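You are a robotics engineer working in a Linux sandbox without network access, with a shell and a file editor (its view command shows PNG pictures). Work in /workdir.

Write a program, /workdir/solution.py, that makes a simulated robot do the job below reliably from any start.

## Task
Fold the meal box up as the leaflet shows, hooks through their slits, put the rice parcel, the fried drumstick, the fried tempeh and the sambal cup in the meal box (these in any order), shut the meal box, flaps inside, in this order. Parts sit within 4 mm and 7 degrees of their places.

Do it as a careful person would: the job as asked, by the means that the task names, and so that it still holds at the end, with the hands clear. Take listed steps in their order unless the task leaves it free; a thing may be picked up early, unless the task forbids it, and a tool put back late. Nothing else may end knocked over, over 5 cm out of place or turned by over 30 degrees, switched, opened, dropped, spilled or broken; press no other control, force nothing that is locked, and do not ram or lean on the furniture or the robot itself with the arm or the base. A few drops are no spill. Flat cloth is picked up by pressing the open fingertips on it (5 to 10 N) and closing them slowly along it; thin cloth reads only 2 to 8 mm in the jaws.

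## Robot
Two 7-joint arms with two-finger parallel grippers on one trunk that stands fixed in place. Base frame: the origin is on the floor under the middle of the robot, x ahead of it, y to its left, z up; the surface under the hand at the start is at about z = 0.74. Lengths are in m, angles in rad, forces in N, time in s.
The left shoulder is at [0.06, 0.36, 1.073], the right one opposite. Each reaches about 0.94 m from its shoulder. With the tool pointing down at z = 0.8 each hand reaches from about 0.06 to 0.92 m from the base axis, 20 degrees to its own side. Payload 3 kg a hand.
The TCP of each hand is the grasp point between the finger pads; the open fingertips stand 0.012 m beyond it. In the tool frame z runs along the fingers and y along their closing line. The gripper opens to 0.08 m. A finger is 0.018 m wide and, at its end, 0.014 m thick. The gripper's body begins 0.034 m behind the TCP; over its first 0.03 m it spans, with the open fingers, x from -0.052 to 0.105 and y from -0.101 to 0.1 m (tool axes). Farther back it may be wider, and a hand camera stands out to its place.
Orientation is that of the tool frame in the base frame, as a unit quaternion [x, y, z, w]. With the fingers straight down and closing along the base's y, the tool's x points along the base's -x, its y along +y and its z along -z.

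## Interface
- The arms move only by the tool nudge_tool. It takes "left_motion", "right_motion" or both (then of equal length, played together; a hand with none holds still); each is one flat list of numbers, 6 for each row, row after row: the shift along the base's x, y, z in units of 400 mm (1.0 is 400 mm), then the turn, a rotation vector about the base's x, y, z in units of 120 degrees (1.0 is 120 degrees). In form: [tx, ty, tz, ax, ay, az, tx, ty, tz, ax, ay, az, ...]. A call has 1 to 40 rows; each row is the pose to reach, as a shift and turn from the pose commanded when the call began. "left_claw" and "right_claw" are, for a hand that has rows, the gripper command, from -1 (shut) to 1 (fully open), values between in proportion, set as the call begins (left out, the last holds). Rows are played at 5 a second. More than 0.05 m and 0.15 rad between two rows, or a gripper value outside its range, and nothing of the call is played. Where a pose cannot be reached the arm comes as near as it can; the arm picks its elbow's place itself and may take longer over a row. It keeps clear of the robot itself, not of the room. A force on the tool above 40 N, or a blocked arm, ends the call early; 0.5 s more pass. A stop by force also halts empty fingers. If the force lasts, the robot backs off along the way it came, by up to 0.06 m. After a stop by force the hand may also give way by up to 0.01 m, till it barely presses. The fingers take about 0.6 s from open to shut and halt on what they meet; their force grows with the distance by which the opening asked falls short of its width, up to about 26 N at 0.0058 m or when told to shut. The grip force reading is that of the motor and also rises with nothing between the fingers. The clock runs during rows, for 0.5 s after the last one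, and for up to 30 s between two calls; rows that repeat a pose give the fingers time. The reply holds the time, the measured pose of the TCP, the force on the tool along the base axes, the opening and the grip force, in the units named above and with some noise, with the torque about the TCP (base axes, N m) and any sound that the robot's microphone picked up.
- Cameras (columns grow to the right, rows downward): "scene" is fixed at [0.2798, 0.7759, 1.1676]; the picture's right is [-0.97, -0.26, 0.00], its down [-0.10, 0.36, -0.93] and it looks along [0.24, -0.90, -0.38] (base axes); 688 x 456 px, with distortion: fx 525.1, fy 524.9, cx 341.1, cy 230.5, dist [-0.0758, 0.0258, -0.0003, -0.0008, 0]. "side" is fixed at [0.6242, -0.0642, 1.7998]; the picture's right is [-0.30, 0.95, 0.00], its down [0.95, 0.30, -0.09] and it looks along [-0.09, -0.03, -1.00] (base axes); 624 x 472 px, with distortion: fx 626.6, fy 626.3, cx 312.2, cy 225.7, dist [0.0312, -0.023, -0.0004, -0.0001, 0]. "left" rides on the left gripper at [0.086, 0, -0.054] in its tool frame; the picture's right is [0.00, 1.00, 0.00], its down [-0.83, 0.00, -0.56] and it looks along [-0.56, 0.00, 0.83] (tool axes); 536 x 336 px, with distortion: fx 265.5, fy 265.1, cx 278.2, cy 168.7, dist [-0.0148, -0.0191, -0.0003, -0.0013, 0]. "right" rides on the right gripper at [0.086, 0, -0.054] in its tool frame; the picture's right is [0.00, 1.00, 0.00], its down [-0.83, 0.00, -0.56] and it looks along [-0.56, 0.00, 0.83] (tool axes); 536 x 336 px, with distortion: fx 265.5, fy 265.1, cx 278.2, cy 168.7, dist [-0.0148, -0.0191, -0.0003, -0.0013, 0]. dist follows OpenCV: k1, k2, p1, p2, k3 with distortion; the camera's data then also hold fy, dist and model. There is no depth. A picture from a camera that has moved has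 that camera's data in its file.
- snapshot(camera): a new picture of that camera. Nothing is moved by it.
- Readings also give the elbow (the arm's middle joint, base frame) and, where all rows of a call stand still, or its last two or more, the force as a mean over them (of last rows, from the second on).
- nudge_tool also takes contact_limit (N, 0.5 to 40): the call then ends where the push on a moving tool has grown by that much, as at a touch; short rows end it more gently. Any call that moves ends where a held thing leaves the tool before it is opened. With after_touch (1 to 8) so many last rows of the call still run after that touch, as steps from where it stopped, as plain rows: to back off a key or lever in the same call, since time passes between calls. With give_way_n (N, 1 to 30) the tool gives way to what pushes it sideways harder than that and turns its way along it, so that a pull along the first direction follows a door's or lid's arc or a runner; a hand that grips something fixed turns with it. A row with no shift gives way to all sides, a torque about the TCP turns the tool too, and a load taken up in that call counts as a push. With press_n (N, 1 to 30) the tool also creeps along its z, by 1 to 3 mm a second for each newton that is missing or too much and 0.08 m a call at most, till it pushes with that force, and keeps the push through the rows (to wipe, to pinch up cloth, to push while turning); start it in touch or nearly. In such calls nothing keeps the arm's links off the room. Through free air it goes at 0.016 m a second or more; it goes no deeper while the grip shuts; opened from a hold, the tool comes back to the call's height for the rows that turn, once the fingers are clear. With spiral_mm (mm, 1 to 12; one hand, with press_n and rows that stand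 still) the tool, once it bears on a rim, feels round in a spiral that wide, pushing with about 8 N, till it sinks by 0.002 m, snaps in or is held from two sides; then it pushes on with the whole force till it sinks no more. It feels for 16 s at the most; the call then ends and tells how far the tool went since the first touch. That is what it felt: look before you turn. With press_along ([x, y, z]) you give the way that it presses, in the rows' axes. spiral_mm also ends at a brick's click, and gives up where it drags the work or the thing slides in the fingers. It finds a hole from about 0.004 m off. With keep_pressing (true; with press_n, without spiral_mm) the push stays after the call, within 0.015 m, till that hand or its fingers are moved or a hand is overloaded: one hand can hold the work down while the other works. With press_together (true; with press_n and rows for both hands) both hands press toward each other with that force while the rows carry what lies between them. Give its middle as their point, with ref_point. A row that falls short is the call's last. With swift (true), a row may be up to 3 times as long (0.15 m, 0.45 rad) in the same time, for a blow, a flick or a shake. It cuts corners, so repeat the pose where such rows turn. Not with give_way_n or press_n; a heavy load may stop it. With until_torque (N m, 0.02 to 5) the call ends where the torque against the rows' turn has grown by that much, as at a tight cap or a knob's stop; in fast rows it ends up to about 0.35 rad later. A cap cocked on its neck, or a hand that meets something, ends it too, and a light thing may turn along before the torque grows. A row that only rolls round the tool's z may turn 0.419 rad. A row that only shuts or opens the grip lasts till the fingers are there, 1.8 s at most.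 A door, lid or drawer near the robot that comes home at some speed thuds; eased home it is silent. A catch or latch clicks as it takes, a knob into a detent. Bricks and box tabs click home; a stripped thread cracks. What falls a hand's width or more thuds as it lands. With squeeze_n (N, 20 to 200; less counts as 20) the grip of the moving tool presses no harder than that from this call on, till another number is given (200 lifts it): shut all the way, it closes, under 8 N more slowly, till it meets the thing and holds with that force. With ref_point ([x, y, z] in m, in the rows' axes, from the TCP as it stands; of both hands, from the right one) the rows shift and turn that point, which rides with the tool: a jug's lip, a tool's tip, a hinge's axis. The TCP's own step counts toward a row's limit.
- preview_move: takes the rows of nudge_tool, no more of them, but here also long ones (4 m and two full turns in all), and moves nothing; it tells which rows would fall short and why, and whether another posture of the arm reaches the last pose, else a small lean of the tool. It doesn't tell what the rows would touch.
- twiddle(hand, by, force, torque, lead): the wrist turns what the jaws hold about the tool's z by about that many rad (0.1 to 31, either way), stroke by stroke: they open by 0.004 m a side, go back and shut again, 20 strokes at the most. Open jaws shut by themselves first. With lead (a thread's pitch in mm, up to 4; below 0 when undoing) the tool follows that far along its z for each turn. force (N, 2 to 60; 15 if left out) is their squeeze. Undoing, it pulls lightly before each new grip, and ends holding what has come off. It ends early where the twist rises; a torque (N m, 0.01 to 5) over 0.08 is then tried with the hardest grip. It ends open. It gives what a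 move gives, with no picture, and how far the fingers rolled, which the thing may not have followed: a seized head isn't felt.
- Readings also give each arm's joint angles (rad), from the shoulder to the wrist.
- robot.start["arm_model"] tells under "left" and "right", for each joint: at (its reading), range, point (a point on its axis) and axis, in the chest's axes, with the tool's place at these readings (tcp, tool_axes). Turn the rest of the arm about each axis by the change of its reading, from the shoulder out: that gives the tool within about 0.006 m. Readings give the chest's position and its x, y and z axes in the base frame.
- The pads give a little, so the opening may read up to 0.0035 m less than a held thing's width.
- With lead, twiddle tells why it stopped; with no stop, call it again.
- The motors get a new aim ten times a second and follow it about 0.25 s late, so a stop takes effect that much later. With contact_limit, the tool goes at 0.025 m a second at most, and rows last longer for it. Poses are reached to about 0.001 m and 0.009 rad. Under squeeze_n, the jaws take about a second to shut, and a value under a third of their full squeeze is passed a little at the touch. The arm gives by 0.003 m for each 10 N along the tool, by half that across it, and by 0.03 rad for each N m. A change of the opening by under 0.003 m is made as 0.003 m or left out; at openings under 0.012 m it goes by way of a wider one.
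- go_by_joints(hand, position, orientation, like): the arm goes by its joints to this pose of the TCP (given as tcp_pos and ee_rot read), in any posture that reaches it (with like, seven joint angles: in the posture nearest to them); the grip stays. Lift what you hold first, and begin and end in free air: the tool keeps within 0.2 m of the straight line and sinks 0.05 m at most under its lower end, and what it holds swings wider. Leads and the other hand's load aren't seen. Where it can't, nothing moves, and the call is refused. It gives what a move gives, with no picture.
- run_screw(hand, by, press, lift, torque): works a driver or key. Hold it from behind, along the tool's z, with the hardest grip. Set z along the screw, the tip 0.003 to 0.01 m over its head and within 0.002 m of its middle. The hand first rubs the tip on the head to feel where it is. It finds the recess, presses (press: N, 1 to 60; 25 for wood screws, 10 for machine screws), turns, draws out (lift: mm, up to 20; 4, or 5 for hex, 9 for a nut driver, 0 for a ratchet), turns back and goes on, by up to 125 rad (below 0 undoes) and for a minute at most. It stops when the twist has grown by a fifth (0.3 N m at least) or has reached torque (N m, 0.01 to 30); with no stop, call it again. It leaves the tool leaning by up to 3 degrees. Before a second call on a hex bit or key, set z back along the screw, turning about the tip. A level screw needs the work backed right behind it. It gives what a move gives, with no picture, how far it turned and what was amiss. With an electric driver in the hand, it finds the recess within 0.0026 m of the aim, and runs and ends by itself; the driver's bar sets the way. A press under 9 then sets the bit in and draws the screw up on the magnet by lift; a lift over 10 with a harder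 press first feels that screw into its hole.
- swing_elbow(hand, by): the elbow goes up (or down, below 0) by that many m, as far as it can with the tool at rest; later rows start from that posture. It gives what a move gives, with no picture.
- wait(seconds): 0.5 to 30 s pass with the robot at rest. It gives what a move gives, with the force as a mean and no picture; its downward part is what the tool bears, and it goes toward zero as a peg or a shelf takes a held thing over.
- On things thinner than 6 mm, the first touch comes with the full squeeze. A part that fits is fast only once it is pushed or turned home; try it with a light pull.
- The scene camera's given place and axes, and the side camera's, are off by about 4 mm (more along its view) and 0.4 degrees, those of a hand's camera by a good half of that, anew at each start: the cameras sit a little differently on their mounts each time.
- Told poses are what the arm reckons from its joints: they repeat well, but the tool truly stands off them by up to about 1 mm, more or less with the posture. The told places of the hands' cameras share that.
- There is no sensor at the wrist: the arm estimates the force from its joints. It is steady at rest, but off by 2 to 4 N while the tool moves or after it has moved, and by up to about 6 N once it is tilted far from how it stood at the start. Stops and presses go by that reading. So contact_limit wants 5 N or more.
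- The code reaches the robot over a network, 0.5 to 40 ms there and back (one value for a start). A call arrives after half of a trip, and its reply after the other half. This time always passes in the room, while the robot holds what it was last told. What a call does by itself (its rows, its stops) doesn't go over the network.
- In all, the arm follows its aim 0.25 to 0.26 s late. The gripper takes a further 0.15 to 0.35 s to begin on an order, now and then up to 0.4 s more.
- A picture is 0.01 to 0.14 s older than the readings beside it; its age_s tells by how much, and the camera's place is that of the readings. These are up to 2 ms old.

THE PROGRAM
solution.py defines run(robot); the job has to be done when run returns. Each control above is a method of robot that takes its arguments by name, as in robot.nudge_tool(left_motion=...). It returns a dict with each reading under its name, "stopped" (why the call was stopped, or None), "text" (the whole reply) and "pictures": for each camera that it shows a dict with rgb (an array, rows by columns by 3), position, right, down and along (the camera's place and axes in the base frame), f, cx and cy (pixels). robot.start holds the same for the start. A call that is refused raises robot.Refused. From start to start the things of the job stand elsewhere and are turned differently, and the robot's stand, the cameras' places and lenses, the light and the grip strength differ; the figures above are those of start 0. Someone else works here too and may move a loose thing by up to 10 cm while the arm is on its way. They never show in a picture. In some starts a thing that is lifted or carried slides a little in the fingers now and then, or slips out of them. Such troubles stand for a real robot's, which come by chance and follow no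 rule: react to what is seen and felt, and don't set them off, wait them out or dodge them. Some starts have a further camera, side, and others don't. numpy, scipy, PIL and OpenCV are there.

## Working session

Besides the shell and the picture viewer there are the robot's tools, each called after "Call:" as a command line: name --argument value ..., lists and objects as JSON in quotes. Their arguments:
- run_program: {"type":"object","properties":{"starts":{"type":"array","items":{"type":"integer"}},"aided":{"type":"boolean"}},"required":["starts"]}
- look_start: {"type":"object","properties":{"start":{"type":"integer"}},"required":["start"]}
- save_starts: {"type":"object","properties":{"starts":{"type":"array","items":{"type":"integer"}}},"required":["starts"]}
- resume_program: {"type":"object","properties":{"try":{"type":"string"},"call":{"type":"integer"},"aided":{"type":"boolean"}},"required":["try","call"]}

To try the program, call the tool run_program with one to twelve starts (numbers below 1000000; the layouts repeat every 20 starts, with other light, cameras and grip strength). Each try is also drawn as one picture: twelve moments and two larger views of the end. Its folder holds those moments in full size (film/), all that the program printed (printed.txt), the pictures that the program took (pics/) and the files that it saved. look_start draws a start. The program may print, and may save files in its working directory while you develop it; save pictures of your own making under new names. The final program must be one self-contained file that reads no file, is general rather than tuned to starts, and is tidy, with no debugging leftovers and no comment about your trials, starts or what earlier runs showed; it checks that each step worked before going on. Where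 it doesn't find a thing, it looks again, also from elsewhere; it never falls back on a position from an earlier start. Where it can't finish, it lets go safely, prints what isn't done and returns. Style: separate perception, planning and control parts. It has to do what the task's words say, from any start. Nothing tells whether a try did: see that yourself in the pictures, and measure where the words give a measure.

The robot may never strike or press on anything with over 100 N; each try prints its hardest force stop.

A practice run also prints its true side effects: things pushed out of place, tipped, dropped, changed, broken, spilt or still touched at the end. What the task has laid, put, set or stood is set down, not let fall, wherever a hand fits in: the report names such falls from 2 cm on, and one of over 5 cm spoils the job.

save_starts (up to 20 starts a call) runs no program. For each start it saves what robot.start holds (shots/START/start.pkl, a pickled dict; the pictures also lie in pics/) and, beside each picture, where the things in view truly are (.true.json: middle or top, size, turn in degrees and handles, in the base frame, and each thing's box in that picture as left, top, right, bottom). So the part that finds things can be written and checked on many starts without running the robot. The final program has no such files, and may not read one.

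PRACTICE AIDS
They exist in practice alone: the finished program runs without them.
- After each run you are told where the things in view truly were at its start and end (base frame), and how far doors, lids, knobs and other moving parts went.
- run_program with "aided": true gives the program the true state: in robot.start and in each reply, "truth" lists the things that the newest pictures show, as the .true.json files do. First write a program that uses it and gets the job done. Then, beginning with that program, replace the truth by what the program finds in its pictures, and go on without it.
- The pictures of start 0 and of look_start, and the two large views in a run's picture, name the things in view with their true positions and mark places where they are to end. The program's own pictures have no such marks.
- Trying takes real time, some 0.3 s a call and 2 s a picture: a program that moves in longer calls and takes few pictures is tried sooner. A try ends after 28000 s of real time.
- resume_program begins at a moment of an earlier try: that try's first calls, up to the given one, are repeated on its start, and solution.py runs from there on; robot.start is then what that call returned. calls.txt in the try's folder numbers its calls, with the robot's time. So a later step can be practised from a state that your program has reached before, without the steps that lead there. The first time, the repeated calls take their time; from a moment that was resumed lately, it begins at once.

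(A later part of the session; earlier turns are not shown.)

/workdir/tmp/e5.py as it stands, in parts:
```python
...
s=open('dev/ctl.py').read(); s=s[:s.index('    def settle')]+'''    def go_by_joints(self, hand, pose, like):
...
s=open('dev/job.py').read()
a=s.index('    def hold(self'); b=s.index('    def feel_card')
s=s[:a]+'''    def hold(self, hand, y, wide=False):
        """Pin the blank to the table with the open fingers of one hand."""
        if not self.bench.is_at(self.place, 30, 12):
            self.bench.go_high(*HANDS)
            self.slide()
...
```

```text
truly, at the end (base frame, m): meal box middle [0.451, 0.005, 0.741], turned -90.0 degrees; rice parcel middle [0.47, -0.045, 0.757], turned 87.0 degrees; meal box left lid wing middle [0.452, 0.09, 0.789], turned to 95.9 degrees (shut 90.0, open 0.0); meal box right lid wing middle [0.453, -0.08, 0.789], turned to 95.4 degrees (shut 90.0, open 0.0); meal box left wall middle [0.45, 0.093, 0.77], turned to 91.1 degrees (shut 90.0, open 0.0); meal box right wall middle [0.451, -0.083, 0.77], turned to 90.0 degrees (shut 90.0, open 0.0); meal box back left corner tab middle [0.49, 0.095, 0.768], turned to 90.4 degrees (shut 90.0, open 0.0); meal box back right corner tab middle [0.491, -0.085, 0.768], turned to 90.3 degrees (shut 90.0, open 0.0); meal box front left corner tab middle [0.41, 0.095, 0.768], turned to 89.9 degrees (shut 90.0, open 0.0); meal box front right corner tab middle [0.411, -0.085, 0.768], turned to 89.7 degrees (shut 90.0, open 0.0); meal box back right hook middle [0.47, -0.08, 0.759], turned to 92.8 degrees (shut 90.0, open 0.0); meal box lid middle [0.452, 0.005, 0.799], turned to 90.4 degrees (shut 90.0, open 0.0); meal box tuck flap middle [0.394, 0.005, 0.786], turned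 to 87.2 degrees (shut 90.0, open 0.0); meal box back wall middle [0.509, 0.005, 0.769], turned to 89.0 degrees (shut 90.0, open 0.0); meal box front wall middle [0.392, 0.005, 0.769], turned to 89.7 degrees (shut 90.0, open 0.0); pink tray middle [0.563, -0.326, 0.746], turned 113.0 degrees
truly, parts that move: meal box tuck flap turns from 90 (shut) to 0 (open) degrees: 0 at the start, -1.3 to 107.1 on the way, 87.2 at the end; meal box lid turns from 90 (shut) to 0 (open) degrees: -0 at the start, -1 to 90.4 on the way, 90.4 at the end; meal box right lid wing turns from 90 (shut) to 0 (open) degrees: 0 at the start, -0.2 to 172 on the way, 95.4 at the end; meal box left lid wing turns from 90 (shut) to 0 (open) degrees: 0 at the start, -0.1 to 172 on the way, 95.9 at the end; meal box back wall turns from 90 (shut) to 0 (open) degrees: -0 at the start, -0 to 90.6 on the way, 89 at the end; meal box back right corner tab turns from 90 (shut) to 0 (open) degrees: 0 at the start, -0.2 to 123 on the way, 90.3 at the end; meal box back right hook turns from 90 (shut) to 0 (open) degrees: 0 at the start, -0.1 to 172 on the way, 92.8 at the end; meal box back left corner tab turns from 90 (shut) to 0 (open) degrees: 0 at the start, -0.1 to 125.5 on the way, 90.4 at the end
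The meal box is folded, filled and shut.

start 169: the program ran to its end; ended at 820 s after 486 calls; force stops 0; side effects: none; picture: runs/060_start169/film.png
truly, at the start (base frame, m): meal box middle [0.482, -0.117, 0.741], turned 46.0 degrees; rice parcel middle [0.585, -0.518, 0.76], turned -169.0 degrees; meal box inside top [0.482, -0.117, 0.741], turned 46.0 degrees; fried drumstick middle [0.442, 0.351, 0.759], turned 15.0 degrees; fried tempeh middle [0.473, 0.265, 0.753], turned 1.0 degrees; sambal cup middle [0.56, -0.427, 0.757], turned -165.0 degrees; meal box back right hook middle [0.522, 0.033, 0.741], turned to 0.0 degrees (shut 90.0, open 0.0); pink tray middle [0.575, -0.48, 0.746], turned -165.0 degrees; leaflet middle [0.763, -0.118, 0.873], turned -86.0 degrees; meal box right wall middle [0.564, -0.033, 0.741], turned to 0.0 degrees (shut 90.0, open 0.0); meal box back right corner tab middle [0.497, 0.021, 0.741], turned to 0.0 degrees (shut 90.0, open 0.0); meal box front right hook middle [0.631, -0.074, 0.741], turned to 0.0 degrees (shut 90.0, open 0.0); meal box front right corner tab middle [0.619, -0.099, 0.741], turned to 0.0 degrees (shut 90.0, open 0.0); meal box right lid wing middle [0.425, 0.072, 0.741], turned to 0.0 degrees (shut 90.0, open 0.0); meal box front left corner tab middle [0.467, -0.254, 0.741], turned to 0.0 degrees (shut 90.0, open 0.0); meal box front left hook middle [0.442, -0.267, 0.741], turned to 0.0 degrees (shut 90.0, open 0.0)
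truly, at the end (base frame, m): meal box middle [0.457, -0.002, 0.741], turned -89.0 degrees; meal box right lid wing middle [0.461, -0.087, 0.789], turned to 94.5 degrees (shut 90.0, open 0.0); meal box left lid wing middle [0.457, 0.083, 0.789], turned to 94.4 degrees (shut 90.0, open 0.0); meal box right wall middle [0.459, -0.09, 0.77], turned to 90.8 degrees (shut 90.0, open 0.0); meal box left wall middle [0.455, 0.086, 0.77], turned to 89.7 degrees (shut 90.0, open 0.0); meal box back right corner tab middle [0.499, -0.091, 0.768], turned to 90.3 degrees (shut 90.0, open 0.0); meal box back left corner tab middle [0.495, 0.089, 0.768], turned to 90.0 degrees (shut 90.0, open 0.0); meal box front right corner tab middle [0.419, -0.093, 0.768], turned to 89.8 degrees (shut 90.0, open 0.0); meal box front left corner tab middle [0.415, 0.087, 0.768], turned to 89.9 degrees (shut 90.0, open 0.0); meal box back right hook middle [0.477, -0.086, 0.759], turned to 85.9 degrees (shut 90.0, open 0.0); meal box lid middle [0.459, -0.002, 0.799], turned to 90.2 degrees (shut 90.0, open 0.0); meal box tuck flap middle [0.401, -0.003, 0.786], turned to 87.0 degrees (shut 90.0, open 0.0); meal box back wall middle [0.516, -0.001, 0.769], turned to 88.9 degrees (shut 90.0, open 0.0); meal box front wall middle [0.398, -0.003, 0.769], turned to 89.4 degrees (shut 90.0, open 0.0); yellow tray middle [0.46, 0.329, 0.746], turned 7.0 degrees; leaflet middle [0.763, -0.118, 0.873], turned -86.0 degrees
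truly, parts that move: meal box back right hook turns from 90 (shut) to 0 (open) degrees: 0 at the start, -0.2 to 172 on the way, 85.9 at the end; meal box right wall turns from 90 (shut) to 0 (open) degrees: 0 at the start, 0 to 168 on the way, 90.8 at the end; meal box back right corner tab turns from 90 (shut) to 0 (open) degrees: 0 at the start, -0.1 to 123.3 on the way, 90.3 at the end; meal box front right hook turns from 90 (shut) to 0 (open) degrees: 0 at the start, -0.1 to 172 on the way, 92.5 at the end; meal box front right corner tab turns from 90 (shut) to 0 (open) degrees: 0 at the start, -0.2 to 90.6 on the way, 89.8 at the end; meal box right lid wing turns from 90 (shut) to 0 (open) degrees: 0 at the start, -0.2 to 172 on the way, 94.5 at the end; meal box front left corner tab turns from 90 (shut) to 0 (open) degrees: 0 at the start, -0.2 to 90.7 on the way, 89.9 at the end; meal box front left hook turns from 90 (shut) to 0 (open) degrees: 0 at the start, -0.1 to 172 on the way, 92.6 at the end
The meal box is folded, filled and shut.

start 170: the program ran to its end; ended at 859 s after 508 calls; force stops 0; side effects: none; picture: runs/060_start170/film.png
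truly, at the start (base frame, m): meal box middle [0.686, -0.259, 0.741], turned 54.0 degrees; rice parcel middle [0.685, -0.539, 0.76], turned 24.0 degrees; meal box inside top [0.686, -0.259, 0.741], turned 54.0 degrees; fried drumstick middle [0.627, 0.257, 0.759], turned 18.0 degrees; fried tempeh middle [0.663, 0.172, 0.753], turned 4.0 degrees; sambal cup middle [0.73, -0.623, 0.757], turned 28.0 degrees; meal box back left hook middle [0.545, -0.324, 0.741], turned to 0.0 degrees (shut 90.0, open 0.0); meal box left wall middle [0.617, -0.354, 0.741], turned to 0.0 degrees (shut 90.0, open 0.0); meal box back left corner tab middle [0.553, -0.297, 0.741], turned to 0.0 degrees (shut 90.0, open 0.0); meal box tuck flap middle [0.489, -0.116, 0.741], turned to 0.0 degrees (shut 90.0, open 0.0); meal box front left hook middle [0.668, -0.413, 0.741], turned to 0.0 degrees (shut 90.0, open 0.0); meal box right lid wing middle [0.603, -0.08, 0.741], turned to 0.0 degrees (shut 90.0, open 0.0); meal box front left corner tab middle [0.691, -0.398, 0.741], turned to 0.0 degrees (shut 90.0, open 0.0); meal box left lid wing middle [0.49, -0.235, 0.741], turned to 0.0 degrees (shut 90.0, open 0.0); meal box lid middle [0.546, -0.157, 0.741], turned to -0.0 degrees (shut 90.0, open 0.0); pink tray middle [0.704, -0.574, 0.746], turned 28.0 degrees
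truly, at the end (base frame, m): meal box middle [0.557, -0.077, 0.741], turned -88.0 degrees; meal box right lid wing middle [0.562, -0.162, 0.789], turned to 96.0 degrees (shut 90.0, open 0.0); meal box left lid wing middle [0.556, 0.008, 0.789], turned to 94.4 degrees (shut 90.0, open 0.0); meal box right wall middle [0.56, -0.165, 0.77], turned to 91.2 degrees (shut 90.0, open 0.0); meal box left wall middle [0.554, 0.011, 0.77], turned to 90.6 degrees (shut 90.0, open 0.0); meal box back right corner tab middle [0.6, -0.166, 0.768], turned to 90.4 degrees (shut 90.0, open 0.0); meal box back left corner tab middle [0.594, 0.014, 0.768], turned to 90.3 degrees (shut 90.0, open 0.0); meal box front right corner tab middle [0.52, -0.169, 0.768], turned to 89.8 degrees (shut 90.0, open 0.0); meal box front left corner tab middle [0.515, 0.012, 0.768], turned to 89.9 degrees (shut 90.0, open 0.0); meal box back left hook middle [0.573, 0.008, 0.759], turned to 92.8 degrees (shut 90.0, open 0.0); meal box lid middle [0.559, -0.077, 0.799], turned to 90.0 degrees (shut 90.0, open 0.0); meal box tuck flap middle [0.501, -0.079, 0.786], turned to 87.7 degrees (shut 90.0, open 0.0); meal box back wall middle [0.616, -0.075, 0.769], turned to 89.1 degrees (shut 90.0, open 0.0); meal box front wall middle [0.499, -0.079, 0.769], turned to 89.6 degrees (shut 90.0, open 0.0); yellow tray middle [0.646, 0.235, 0.746], turned 11.0 degrees; pink tray middle [0.704, -0.574, 0.746], turned 28.0 degrees
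truly, parts that move: meal box back left hook turns from 90 (shut) to 0 (open) degrees: 0 at the start, -0.1 to 172 on the way, 92.8 at the end; meal box left wall turns from 90 (shut) to 0 (open) degrees: 0 at the start, 0 to 168.6 on the way, 90.6 at the end; meal box back left corner tab turns from 90 (shut) to 0 (open) degrees: 0 at the start, -0.2 to 125.4 on the way, 90.3 at the end; meal box tuck flap turns from 90 (shut) to 0 (open) degrees: 0 at the start, 0 to 105.2 on the way, 87.7 at the end; meal box front left hook turns from 90 (shut) to 0 (open) degrees: 0 at the start, 0 to 172 on the way, 92.5 at the end; meal box right lid wing turns from 90 (shut) to 0 (open) degrees: 0 at the start, -0.3 to 172 on the way, 96 at the end; meal box front left corner tab turns from 90 (shut) to 0 (open) degrees: 0 at the start, -0.2 to 90.7 on the way, 89.9 at the end; meal box left lid wing turns from 90 (shut) to 0 (open) degrees: 0 at the start, -1.5 to 172 on the way, 94.4 at the end
The meal box is folded, filled and shut.

start 171: the program ran to its end; ended at 918 s after 549 calls; force stops 2, the hardest at 40 N; side effects: none; picture: runs/060_start171/film.png
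truly, at the start (base frame, m): meal box middle [0.545, -0.189, 0.741], turned -41.0 degrees; rice parcel middle [0.455, -0.44, 0.76], turned 71.0 degrees; meal box inside top [0.545, -0.189, 0.741], turned -41.0 degrees; fried drumstick middle [0.539, 0.202, 0.759], turned -50.0 degrees; fried tempeh middle [0.473, 0.138, 0.753], turned -64.0 degrees; sambal cup middle [0.547, -0.464, 0.757], turned 75.0 degrees; pink tray middle [0.494, -0.45, 0.746], turned 75.0 degrees; meal box front wall middle [0.488, -0.254, 0.741], turned to -0.0 degrees (shut 90.0, open 0.0); meal box front right corner tab middle [0.57, -0.325, 0.741], turned to 0.0 degrees (shut 90.0, open 0.0); meal box front right hook middle [0.596, -0.335, 0.741], turned to 0.0 degrees (shut 90.0, open 0.0); meal box front left corner tab middle [0.407, -0.181, 0.741], turned to 0.0 degrees (shut 90.0, open 0.0); meal box back left hook middle [0.494, -0.042, 0.741], turned to 0.0 degrees (shut 90.0, open 0.0); meal box front left hook middle [0.393, -0.157, 0.741], turned to 0.0 degrees (shut 90.0, open 0.0); meal box back left corner tab middle [0.52, -0.053, 0.741], turned to 0.0 degrees (shut 90.0, open 0.0); meal box right wall middle [0.633, -0.266, 0.741], turned to 0.0 degrees (shut 90.0, open 0.0); meal box left wall middle [0.457, -0.111, 0.741], turned to 0.0 degrees (shut 90.0, open 0.0)
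truly, at the end (base frame, m): meal box middle [0.456, -0.136, 0.741], turned -89.0 degrees; meal box left lid wing middle [0.457, -0.051, 0.788], turned to 94.5 degrees (shut 90.0, open 0.0); meal box right lid wing middle [0.461, -0.221, 0.788], turned to 94.7 degrees (shut 90.0, open 0.0); meal box left wall middle [0.454, -0.048, 0.77], turned to 89.9 degrees (shut 90.0, open 0.0); meal box right wall middle [0.458, -0.224, 0.77], turned to 91.0 degrees (shut 90.0, open 0.0); meal box back left corner tab middle [0.494, -0.045, 0.768], turned to 90.3 degrees (shut 90.0, open 0.0); meal box back right corner tab middle [0.499, -0.225, 0.768], turned to 90.4 degrees (shut 90.0, open 0.0); meal box front left corner tab middle [0.415, -0.047, 0.768], turned to 89.9 degrees (shut 90.0, open 0.0); meal box front right corner tab middle [0.419, -0.227, 0.768], turned to 89.8 degrees (shut 90.0, open 0.0); meal box lid middle [0.458, -0.136, 0.798], turned to 91.3 degrees (shut 90.0, open 0.0); meal box tuck flap middle [0.4, -0.137, 0.784], turned to 85.9 degrees (shut 90.0, open 0.0); meal box back wall middle [0.515, -0.135, 0.769], turned to 88.9 degrees (shut 90.0, open 0.0); meal box front wall middle [0.398, -0.137, 0.769], turned to 89.3 degrees (shut 90.0, open 0.0); pink tray middle [0.494, -0.45, 0.746], turned 76.0 degrees; yellow tray middle [0.526, 0.176, 0.746], turned -58.0 degrees
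truly, parts that move: meal box front wall turns from 90 (shut) to 0 (open) degrees: -0 at the start, -0 to 90.5 on the way, 89.3 at the end; meal box front right corner tab turns from 90 (shut) to 0 (open) degrees: 0 at the start, -0.2 to 90.6 on the way, 89.8 at the end; meal box front right hook turns from 90 (shut) to 0 (open) degrees: 0 at the start, -0.3 to 172 on the way, 92.1 at the end; meal box front left corner tab turns from 90 (shut) to 0 (open) degrees: 0 at the start, -0.2 to 90.6 on the way, 89.9 at the end; meal box back left hook turns from 90 (shut) to 0 (open) degrees: 0 at the start, -0.1 to 172 on the way, 92.2 at the end; meal box front left hook turns from 90 (shut) to 0 (open) degrees: 0 at the start, -0.1 to 172 on the way, 92.4 at the end; meal box back left corner tab turns from 90 (shut) to 0 (open) degrees: 0 at the start, -0.2 to 123.3 on the way, 90.3 at the end; meal box right wall turns from 90 (shut) to 0 (open) degrees: 0 at the start, 0 to 167.9 on the way, 91 at the end
Setback in trying to fold the back right hook: a move was stopped in row 5 (right hand): the force on the tool passed its limit at 40 N (the readings are from after the stop); the commanded pose is now the measured one
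Setback in trying to put the fried drumstick in the box: an arm fell short of its pose
The meal box is folded, filled and shut.

start 173: the program ran to its end; ended at 862 s after 507 calls; force stops 0; side effects: none; picture: runs/060_start173/film.png
truly, at the start (base frame, m): meal box middle [0.528, -0.153, 0.741], turned -51.0 degrees; rice parcel middle [0.61, -0.501, 0.76], turned -70.0 degrees; meal box inside top [0.528, -0.153, 0.741], turned -51.0 degrees; fried drumstick middle [0.555, 0.211, 0.759], turned 8.0 degrees; fried tempeh middle [0.574, 0.122, 0.753], turned -6.0 degrees; sambal cup middle [0.523, -0.539, 0.757], turned -66.0 degrees; meal box tuck flap middle [0.717, 0.001, 0.741], turned to 0.0 degrees (shut 90.0, open 0.0); meal box lid middle [0.662, -0.044, 0.741], turned to -0.0 degrees (shut 90.0, open 0.0); meal box left lid wing middle [0.601, 0.03, 0.741], turned to 0.0 degrees (shut 90.0, open 0.0); meal box right lid wing middle [0.722, -0.118, 0.741], turned to 0.0 degrees (shut 90.0, open 0.0); meal box back wall middle [0.595, -0.098, 0.741], turned to -0.0 degrees (shut 90.0, open 0.0); meal box back left corner tab middle [0.525, -0.015, 0.741], turned to 0.0 degrees (shut 90.0, open 0.0); meal box back left hook middle [0.501, 0.0, 0.741], turned to 0.0 degrees (shut 90.0, open 0.0); pink tray middle [0.573, -0.517, 0.746], turned -66.0 degrees; yellow tray middle [0.569, 0.187, 0.746], turned 0.0 degrees; meal box front right hook middle [0.554, -0.306, 0.741], turned to 0.0 degrees (shut 90.0, open 0.0)
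truly, at the end (base frame, m): meal box middle [0.498, -0.124, 0.741], turned -89.0 degrees; rice parcel middle [0.511, -0.174, 0.757], turned -93.0 degrees; meal box left lid wing middle [0.498, -0.039, 0.788], turned to 95.6 degrees (shut 90.0, open 0.0); meal box right lid wing middle [0.502, -0.209, 0.788], turned to 95.0 degrees (shut 90.0, open 0.0); meal box left wall middle [0.496, -0.036, 0.77], turned to 90.2 degrees (shut 90.0, open 0.0); meal box right wall middle [0.499, -0.212, 0.77], turned to 90.5 degrees (shut 90.0, open 0.0); meal box back left corner tab middle [0.536, -0.033, 0.768], turned to 90.3 degrees (shut 90.0, open 0.0); meal box back right corner tab middle [0.54, -0.213, 0.768], turned to 90.3 degrees (shut 90.0, open 0.0); meal box front right corner tab middle [0.46, -0.215, 0.768], turned to 89.8 degrees (shut 90.0, open 0.0); meal box front left corner tab middle [0.456, -0.035, 0.768], turned to 89.8 degrees (shut 90.0, open 0.0); meal box back right hook middle [0.518, -0.209, 0.759], turned to 92.9 degrees (shut 90.0, open 0.0); meal box lid middle [0.5, -0.124, 0.798], turned to 91.0 degrees (shut 90.0, open 0.0); meal box tuck flap middle [0.441, -0.125, 0.785], turned to 86.0 degrees (shut 90.0, open 0.0); meal box back wall middle [0.556, -0.123, 0.769], turned to 88.9 degrees (shut 90.0, open 0.0); meal box front wall middle [0.439, -0.125, 0.769], turned to 89.1 degrees (shut 90.0, open 0.0); yellow tray middle [0.569, 0.187, 0.746], turned 0.0 degrees
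truly, parts that move: meal box tuck flap turns from 90 (shut) to 0 (open) degrees: 0 at the start, -0.4 to 108.8 on the way, 86 at the end; meal box lid turns from 90 (shut) to 0 (open) degrees: -0 at the start, -1.7 to 91 on the way, 91 at the end; meal box left lid wing turns from 90 (shut) to 0 (open) degrees: 0 at the start, -0.2 to 172 on the way, 95.6 at the end; meal box right lid wing turns from 90 (shut) to 0 (open) degrees: 0 at the start, 0 to 172 on the way, 95 at the end; meal box back wall turns from 90 (shut) to 0 (open) degrees: -0 at the start, -0 to 90.5 on the way, 88.9 at the end; meal box back left corner tab turns from 90 (shut) to 0 (open) degrees: 0 at the start, -0.2 to 122.4 on the way, 90.3 at the end; meal box back left hook turns from 90 (shut) to 0 (open) degrees: 0 at the start, -0.2 to 172 on the way, 92.4 at the end; meal box front right hook turns from 90 (shut) to 0 (open) degrees: 0 at the start, -0.1 to 172 on the way, 92.5 at the end
The meal box is folded, filled and shut.

start 175: the program ran to its end; ended at 453 s after 253 calls; force stops 0; side effects: none; picture: runs/060_start175/film.png
truly, at the start (base frame, m): meal box middle [0.553, -0.203, 0.741], turned -106.0 degrees; rice parcel middle [0.658, -0.466, 0.76], turned 67.0 degrees; meal box inside top [0.553, -0.203, 0.741], turned -106.0 degrees; fried drumstick middle [0.722, 0.155, 0.759], turned -38.0 degrees; fried tempeh middle [0.671, 0.078, 0.753], turned -52.0 degrees; sambal cup middle [0.748, -0.497, 0.757], turned 71.0 degrees; meal box front left hook middle [0.519, -0.052, 0.741], turned to 0.0 degrees (shut 90.0, open 0.0); meal box front left corner tab middle [0.502, -0.075, 0.741], turned to 0.0 degrees (shut 90.0, open 0.0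); meal box left wall middle [0.587, -0.091, 0.741], turned to 0.0 degrees (shut 90.0, open 0.0); meal box back left hook middle [0.665, -0.095, 0.741], turned to 0.0 degrees (shut 90.0, open 0.0); yellow tray middle [0.714, 0.127, 0.746], turned -46.0 degrees; meal box right wall middle [0.52, -0.316, 0.741], turned to 0.0 degrees (shut 90.0, open 0.0); meal box back right hook middle [0.588, -0.354, 0.741], turned to 0.0 degrees (shut 90.0, open 0.0); meal box back left corner tab middle [0.666, -0.123, 0.741], turned to 0.0 degrees (shut 90.0, open 0.0); meal box back right corner tab middle [0.604, -0.332, 0.741], turned to 0.0 degrees (shut 90.0, open 0.0); meal box front right hook middle [0.442, -0.311, 0.741], turned to 0.0 degrees (shut 90.0, open 0.0)
truly, at the end (base frame, m): meal box middle [0.509, -0.141, 0.741], turned 92.0 degrees; rice parcel middle [0.658, -0.466, 0.76], turned 67.0 degrees; meal box inside top [0.509, -0.141, 0.741], turned 92.0 degrees; fried drumstick middle [0.722, 0.155, 0.759], turned -38.0 degrees; fried tempeh middle [0.671, 0.078, 0.753], turned -52.0 degrees; sambal cup middle [0.748, -0.497, 0.757], turned 71.0 degrees; meal box left wall middle [0.513, -0.229, 0.77], turned to 90.4 degrees (shut 90.0, open 0.0); meal box back left hook middle [0.437, -0.249, 0.778], turned to 91.1 degrees (shut 90.0, open 0.0); meal box right wall middle [0.506, -0.053, 0.77], turned to 90.2 degrees (shut 90.0, open 0.0); meal box back left corner tab middle [0.428, -0.243, 0.757], turned to 60.5 degrees (shut 90.0, open 0.0); meal box front right hook middle [0.581, -0.008, 0.746], turned to 92.3 degrees (shut 90.0, open 0.0); meal box back right hook middle [0.428, -0.009, 0.741], turned to -1.4 degrees (shut 90.0, open 0.0); meal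 box front left hook middle [0.59, -0.268, 0.746], turned to 92.3 degrees (shut 90.0, open 0.0); meal box front left corner tab middle [0.599, -0.247, 0.741], turned to 0.3 degrees (shut 90.0, open 0.0); meal box front wall middle [0.596, -0.138, 0.741], turned to 0.2 degrees (shut 90.0, open 0.0); meal box back wall middle [0.422, -0.144, 0.741], turned to -0.0 degrees (shut 90.0, open 0.0)
truly, parts that move: meal box front left hook turns from 90 (shut) to 0 (open) degrees: 0 at the start, -0.2 to 172 on the way, 92.3 at the end; meal box front left corner tab turns from 90 (shut) to 0 (open) degrees: 0 at the start, -0.2 to 0.3 on the way, 0.3 at the end; meal box left wall turns from 90 (shut) to 0 (open) degrees: 0 at the start, -0.8 to 168.4 on the way, 90.4 at the end; meal box back left hook turns from 90 (shut) to 0 (open) degrees: 0 at the start, -0.1 to 172 on the way, 91.1 at the end; meal box right wall turns from 90 (shut) to 0 (open) degrees: 0 at the start, 0 to 168.2 on the way, 90.2 at the end; meal box back right hook turns from 90 (shut) to 0 (open) degrees: 0 at the start, -11.1 to 0 on the way, -1.4 at the end; meal box back left corner tab turns from 90 (shut) to 0 (open) degrees: 0 at the start, -0.1 to 122.8 on the way, 60.5 at the end; meal box back right corner tab turns from 90 (shut) to 0 (open) degrees: 0 at the start, -0.1 to 0.7 on the way, -0 at the end
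Not done: fold the back left hook; crease the left wing; bend the back left tab; hook in the four corners; turn the box round; put the rice parcel in the box; put the fried tempeh in the box; put the fried drumstick in the box; put the sambal cup in the box; hook in any corner that has come loose; fold in the left wing; fold in the right wing; crease the tuck flap; bend the lid forward; shut the lid with its flaps inside

start 179: the program ran to its end; ended at 883 s after 520 calls; force stops 0; side effects: none; picture: runs/060_start179/film.png
truly, at the start (base frame, m): meal box middle [0.587, 0.01, 0.741], turned -104.0 degrees; rice parcel middle [0.615, -0.447, 0.76], turned -138.0 degrees; meal box inside top [0.587, 0.01, 0.741], turned -104.0 degrees; fried drumstick middle [0.546, 0.283, 0.759], turned 61.0 degrees; fried tempeh middle [0.63, 0.246, 0.753], turned 47.0 degrees; sambal cup middle [0.547, -0.381, 0.757], turned -134.0 degrees; meal box front left hook middle [0.546, 0.16, 0.741], turned to 0.0 degrees (shut 90.0, open 0.0); meal box front left corner tab middle [0.53, 0.136, 0.741], turned to 0.0 degrees (shut 90.0, open 0.0); meal box left wall middle [0.615, 0.124, 0.741], turned to 0.0 degrees (shut 90.0, open 0.0); meal box back left hook middle [0.694, 0.123, 0.741], turned to 0.0 degrees (shut 90.0, open 0.0); yellow tray middle [0.575, 0.281, 0.746], turned 53.0 degrees; pink tray middle [0.587, -0.419, 0.746], turned -134.0 degrees; meal box back left corner tab middle [0.696, 0.095, 0.741], turned to 0.0 degrees (shut 90.0, open 0.0); meal box front wall middle [0.503, 0.031, 0.741], turned to -0.0 degrees (shut 90.0, open 0.0); meal box back right hook middle [0.628, -0.14, 0.741], turned to 0.0 degrees (shut 90.0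, open 0.0); meal box right wall middle [0.559, -0.104, 0.741], turned to 0.0 degrees (shut 90.0, open 0.0)
truly, at the end (base frame, m): meal box middle [0.514, -0.025, 0.741], turned -87.0 degrees; meal box left lid wing middle [0.51, 0.059, 0.789], turned to 95.0 degrees (shut 90.0, open 0.0); meal box right lid wing middle [0.52, -0.11, 0.789], turned to 94.8 degrees (shut 90.0, open 0.0); meal box left wall middle [0.508, 0.063, 0.77], turned to 89.6 degrees (shut 90.0, open 0.0); meal box right wall middle [0.519, -0.113, 0.77], turned to 90.4 degrees (shut 90.0, open 0.0); meal box back left corner tab middle [0.548, 0.067, 0.768], turned to 89.8 degrees (shut 90.0, open 0.0); meal box front left corner tab middle [0.468, 0.062, 0.768], turned to 89.8 degrees (shut 90.0, open 0.0); meal box back right corner tab middle [0.559, -0.113, 0.768], turned to 90.3 degrees (shut 90.0, open 0.0); meal box front right corner tab middle [0.479, -0.118, 0.768], turned to 89.8 degrees (shut 90.0, open 0.0); meal box back left hook middle [0.527, 0.061, 0.759], turned to 89.4 degrees (shut 90.0, open 0.0); meal box lid middle [0.515, -0.025, 0.799], turned to 89.8 degrees (shut 90.0, open 0.0); meal box tuck flap middle [0.457, -0.029, 0.786], turned to 88.5 degrees (shut 90.0, open 0.0); meal box back wall middle [0.572, -0.022, 0.769], turned to 89.6 degrees (shut 90.0, open 0.0); meal box front wall middle [0.455, -0.029, 0.769], turned to 89.7 degrees (shut 90.0, open 0.0); yellow tray middle [0.575, 0.281, 0.746], turned 53.0 degrees; pink tray middle [0.587, -0.419, 0.746], turned -134.0 degrees
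truly, parts that move: meal box front left hook turns from 90 (shut) to 0 (open) degrees: 0 at the start, -0.2 to 172 on the way, 92.3 at the end; meal box front left corner tab turns from 90 (shut) to 0 (open) degrees: 0 at the start, -0.2 to 90.7 on the way, 89.8 at the end; meal box left wall turns from 90 (shut) to 0 (open) degrees: 0 at the start, 0 to 168.4 on the way, 89.6 at the end; meal box back left hook turns from 90 (shut) to 0 (open) degrees: 0 at the start, -0.2 to 172 on the way, 89.4 at the end; meal box back left corner tab turns from 90 (shut) to 0 (open) degrees: 0 at the start, -0.1 to 124.7 on the way, 89.8 at the end; meal box front wall turns from 90 (shut) to 0 (open) degrees: -0 at the start, -0 to 90.5 on the way, 89.7 at the end; meal box back right hook turns from 90 (shut) to 0 (open) degrees: 0 at the start, -0.2 to 172 on the way, 92.8 at the end; meal box right wall turns from 90 (shut) to 0 (open) degrees: 0 at the start, 0 to 168 on the way, 90.4 at the end
The meal box is folded, filled and shut.
```

```bash
cd /workdir; dev/S 12 | grep -v "^   24 END" | cut -c1-120; for d in runs/060_*; do echo -n "${d: -3} "; grep ^END $d/log.txt | grep -o "[FB][LR]H=[-0-9.]*" | tr '\n' ' '; echo; done; awk '/^== 6/{p=1} /^== 7/{p=0} /^== 10/{p=1} p' runs/060_start175/log.txt | head -24 | cut -c1-150; grep -n "def roomiest" -A32 dev/plan.py
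```

```text
19:27
# 060_start145
   worst [(2.4, '81'), (2.4, '72'), (2.4, '59'), (2.2, '48')] amin (0.38, '84')
# 060_start152
   worst [(1.8, '73'), (1.6, '92'), (1.6, '29'), (1.6, '27')] amin (0.46, '82')
# 060_start155
   10 == 10 fold the back left hook RETRY 323.5
   10 == 10 fold the back left hook RETRY 345.4
   10 == 10 fold the back left hook RETRY 371.4
   10 == 10 fold the back left hook RETRY 394.3
   10 == 10 fold the back left hook RETRY 413.1
   10 END 444.1 LID=-0.9 TF=-0 RW=90.4 RWG=-0 BW=-0.1 BRT=9.9 BRH=-83.6 FRT=0.2 FRH=92 LW=90.8 LWG=30.2 FW=0.7 BLT=5
   worst [(1.6, '25'), (1.5, '26'), (1.5, '20'), (1.4, '17')] amin (0.69, '21')
# 060_start160
   5 == 5 fold the front right hook RETRY 165.9
   worst [(3.0, '49'), (2.7, '84'), (2.5, '88'), (2.5, '55')] amin (0.49, '82')
# 060_start164
   worst [(3.5, '57'), (3.5, '51'), (3.3, '53'), (3.2, '55')] amin (0.37, '84')
# 060_start167
   worst [(2.6, '90'), (2.2, '98'), (2.1, '84'), (2.1, '57')] amin (0.44, '84')
# 060_start169
   worst [(2.0, '16'), (1.8, '74'), (1.7, '65'), (1.7, '61')] amin (0.42, '79')
# 060_start170
   worst [(2.1, '62'), (2.0, '48'), (1.9, '102'), (1.7, '84')] amin (0.42, '84')
# 060_start171
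   6 SETBACK a move was stopped in row 5 (right hand): the force on the tool passed its limit at 40 N (the readings
   6 == 6 fold the back right hook RETRY 238.2
   17    !! left hand out of reach, approached as far as the arm can: row 3 (row 3: the arm would meet the other arm
   17 SHORT [(1, array([  0.,  10., 185.]), array([ 52. , -39.6, 197.3]), [1.002, 0.438, 0.01, 1.82, -0.005, 0.887, 
   17 SETBACK an arm fell short of its pose
   17    !! left hand out of reach, approached as far as the arm can: row 1 (row 1: the arm would meet the other arm
   17 SHORT [(1, array([ 52.4, -39.4, 260. ]), array([ 52.7, -39.4, 198.5]), [1.002, 0.436, 0.01, 1.819, -0.005, 0.8
   17    !! left hand out of reach, approached as far as the arm can: row 1 (row 1: the arm would meet the other arm
   17 SHORT [(1, array([ 52.8, -39.3, 260. ]), array([ 52.7, -39.5, 198.4]), [1.002, 0.436, 0.01, 1.819, -0.005, 0.8
   worst [(2.1, '24'), (2.0, '73'), (2.0, '69'), (1.9, '37')] amin (0.5, '86')
# 060_start173
   worst [(3.2, '51'), (2.8, '98'), (2.8, '55'), (2.8, '53')] amin (0.53, '84')
# 060_start175
   10 == 10 fold the back left hook RETRY 314.5
   10 == 10 fold the back left hook RETRY 340.2
   10 == 10 fold the back left hook RETRY 364.9
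   10 == 10 fold the back left hook RETRY 390.4
   10 == 10 fold the back left hook RETRY 416.0
   10 END 452.9 LID=-0.9 TF=-0 RW=90.2 RWG=-0 BW=-0 BRT=-0 BRH=-1.4 FRT=-0 FRH=92.3 LW=90.4 LWG=32.5 FW=0.2 BLT=60.5
   worst [(1.3, '34'), (1.3, '33'), (1.2, '32'), (1.2, '30')] amin (0.73, '22')
# 060_start179
   6 == 6 fold the back right hook RETRY 241.7
   worst [(2.3, '52'), (2.1, '58'), (2.0, '54'), (1.9, '85')] amin (0.47, '83')
145 BRH=93.1 FRH=92.4 BLH=92.3 FLH=92.5 
152 BRH=92.8 FRH=91.9 BLH=92.4 FLH=92.2 
155 BRH=-83.6 FRH=92 BLH=92.9 FLH=92.6 
160 BRH=92.2 FRH=91.9 BLH=91.9 FLH=92.2 
164 BRH=92.5 FRH=92.3 BLH=92.5 FLH=92.6 
167 BRH=92.8 FRH=92.8 BLH=92.6 FLH=92.4 
169 BRH=85.9 FRH=92.5 BLH=93 FLH=92.6 
170 BRH=92.2 FRH=92.9 BLH=92.8 FLH=92.5 
171 BRH=92.1 FRH=92.1 BLH=92.2 FLH=92.4 
173 BRH=92.9 FRH=92.5 BLH=92.4 FLH=92.2 
175 BRH=-1.4 FRH=92.3 BLH=91.1 FLH=92.3 
179 BRH=92.8 FRH=92.8 BLH=89.4 FLH=92.3 
== 6 fold the back right hook 206.5
caught up 0.2 aim 0.2 du -1.0 212.5 r[-3.  -0.1 -0.3] F[-9. -4.  1.] | [ 1. -0.  1.] -0 t0 
hook 216.2 r[-0.2 -0.5  1. ] F[-0. -1.  5.] | [ 1. -0.  1.] -0 t0 BLH=172
LOOK23 222.2 r [ 508.9 -141.4] 92.1 a0.73 err[-0.4  0.1] -0.1 BLH=90/94
== 10 fold the back left hook 288.7
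caught up -0.7 aim -0.7 du -2.9 294.7 l[1.1 0.1 0.9] F[ 5. -1.  3.] | [-1. -1.  1.] 0 t0 BRH=-9.6
caught up -0.7 aim -1.5 du -1.5 297.0 l[ 2.5 -0.2  1.5] F[ 9. -2.  7.] | [-1. -1.  1.] 0 t0 BRH=-1.6
caught up -0.7 aim -2.2 du -1.4 299.6 l[ 2.6 -0.4  2.2] F[10.  2.  8.] | [-1. -1.  1.] 0 t0 
caught up -0.7 aim -2.9 du -1.0 302.1 l[ 3.  -0.4  2.9] F[ 9.  2. 10.] | [-1. -1.  1.] 0 t0 
caught up -0.7 aim -3.6 du -0.1 304.6 l[ 3.9 -0.3  3.6] F[12.  3. 14.] | [-1. -1.  1.] 0 t0 
hook 308.7 l[-0.   0.5  1.2] F[-1. -0.  2.] | [-1. -1.  1.] 0 t0 
LOOK29 314.5 l [ 509.2 -140.2] 92.0 a0.84 err[0.9 0.7] -0.3 BRH=0/-1
== 10 fold the back left hook RETRY 314.5
caught up -0.8 aim -0.8 du -3.0 320.5 l[1.  0.4 0.9] F[ 4. -2.  3.] | [-1. -1.  1.] 0 t0 BRH=-9.3
caught up -0.8 aim -1.6 du -2.1 322.8 l[ 1.9 -0.4  1.9] F[ 7. -4.  6.] | [-1. -1.  1.] 0 t0 BRH=-5
caught up -0.8 aim -2.4 du -2.0 325.3 l[ 2.  -0.1  2.7] F[ 9. -1.  6.] | [-1. -1.  1.] 0 t0 BRH=-0.9
caught up -0.8 aim -3.2 du -1.3 327.8 l[ 2.7 -0.4  3.4] F[11.  1.  9.] | [-1. -1.  1.] 0 t0 
caught up -0.8 aim -4.0 du -0.9 330.3 l[ 3.1 -0.5  4.2] F[13.  2. 12.] | [-1. -1.  1.] 0 t0 
hook 334.4 l[-0.2  0.3  1.3] F[2. 1. 3.] | [-1. -1.  1.] 0 t0 
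LOOK30 340.2 l [ 509.3 -139.8] 92.0 a0.83 err[1.2 0.6] -0.2 BRH=0/-1
== 10 fold the back left hook RETRY 340.2
caught up -1.0 aim -1.0 du -3.9 346.2 l[ 0.1 -0.2  1.2] F[3. 1. 1.] | [-1. -1.  1.] -0 t0 BRH=-10.2
caught up -1.0 aim -1.8 du -2.4 348.5 l[ 1.6 -0.5  1.9] F[ 8. -1.  4.] | [-1. -1.  1.] -0 t0 BRH=-5.7
caught up -1.0 aim -2.6 du -1.8 351.0 l[ 2.2 -0.5  2.6] F[10.  0.  8.] | [-1. -1.  1.] -0 t0 BRH=-0.7
97:def roomiest(table, outline, yaw, near):
98-    """The place close to near at which an outline, turned by yaw, keeps clear of the other things."""
99-    xs, ys = np.meshgrid(table.edge + np.arange(70, 131, 5), np.arange(-250, 251, 5))
100-    places = np.column_stack([xs.ravel(), ys.ravel()])
101-    crowding = np.maximum(20 - table.room_at(places[:, None] + outline @ turn("z", yaw)[:2, :2].T), 0)
102-    cost = np.sum(crowding ** 2, axis=1) + np.sum((places - near) ** 2, axis=1) / 100
103-    return flat_pose(*places[cost.argmin()], TABLE, yaw)
104-
105-
106-def folding_place(table):
107-    """The lid hangs over the table's edge, and there is room for the fingers beside the walls."""
108-    outline = vec(*[(x, y) for x in steps(-180, 180, 40) for y in steps(-130, 110, 20)])
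109-    return roomiest(table, outline, 90, (table.edge + np.clip(520 - table.edge, 115, 130), 0))
110-
111-
112-def tipping_place(table, frame):
113-    """Far enough from the table's edge for the back wall to bear on the table."""
114-    return frame.shifted(max(table.edge + 100 - frame.p[0], 0))
115-
116-
117-def packing_place(table, frame):
118-    """The lid is away from the robot, with room for a hand between it and the leaflet."""
119-    return flat_pose(table.edge + 100, frame.p[1], TABLE, -90)
120-
121-
122-def holding_pose(hand, y):
123-    """The open fingers pressed on the floor of the blank."""
124-    return Pose((55 * hand, y, TIP - 7), hand_axes(outward(hand), 4))
125-
126-
127-def plan_slide(table, box, goal):
128-    """A hand, where it is to press on the blank, and the places through which it can so take it toward goal."""
129-    frame = box.frame
```

```bash
cd /workdir && ls runs/060_start175/film | tail -4; python3 - <<'E'
from PIL import Image
import glob
f=sorted(glob.glob('/workdir/runs/060_start175/pics/*s[ci]*.png'))
print(f)
ims=[Image.open(x) for x in f[-2:]]
W=sum(i.width for i in ims);o=Image.new('RGB',(W,max(i.height for i in ims)));x=0
for i in ims:o.paste(i,(x,0));x+=i.width
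o.save('/workdir/tmp/a.png')
E
```

```text
08_266s.png
09_330s.png
10_388s.png
11_453s.png
['/workdir/runs/060_start175/pics/000_scene.png', '/workdir/runs/060_start175/pics/000_side.png', '/workdir/runs/060_start175/pics/290_scene.png', '/workdir/runs/060_start175/pics/291_side.png']
```

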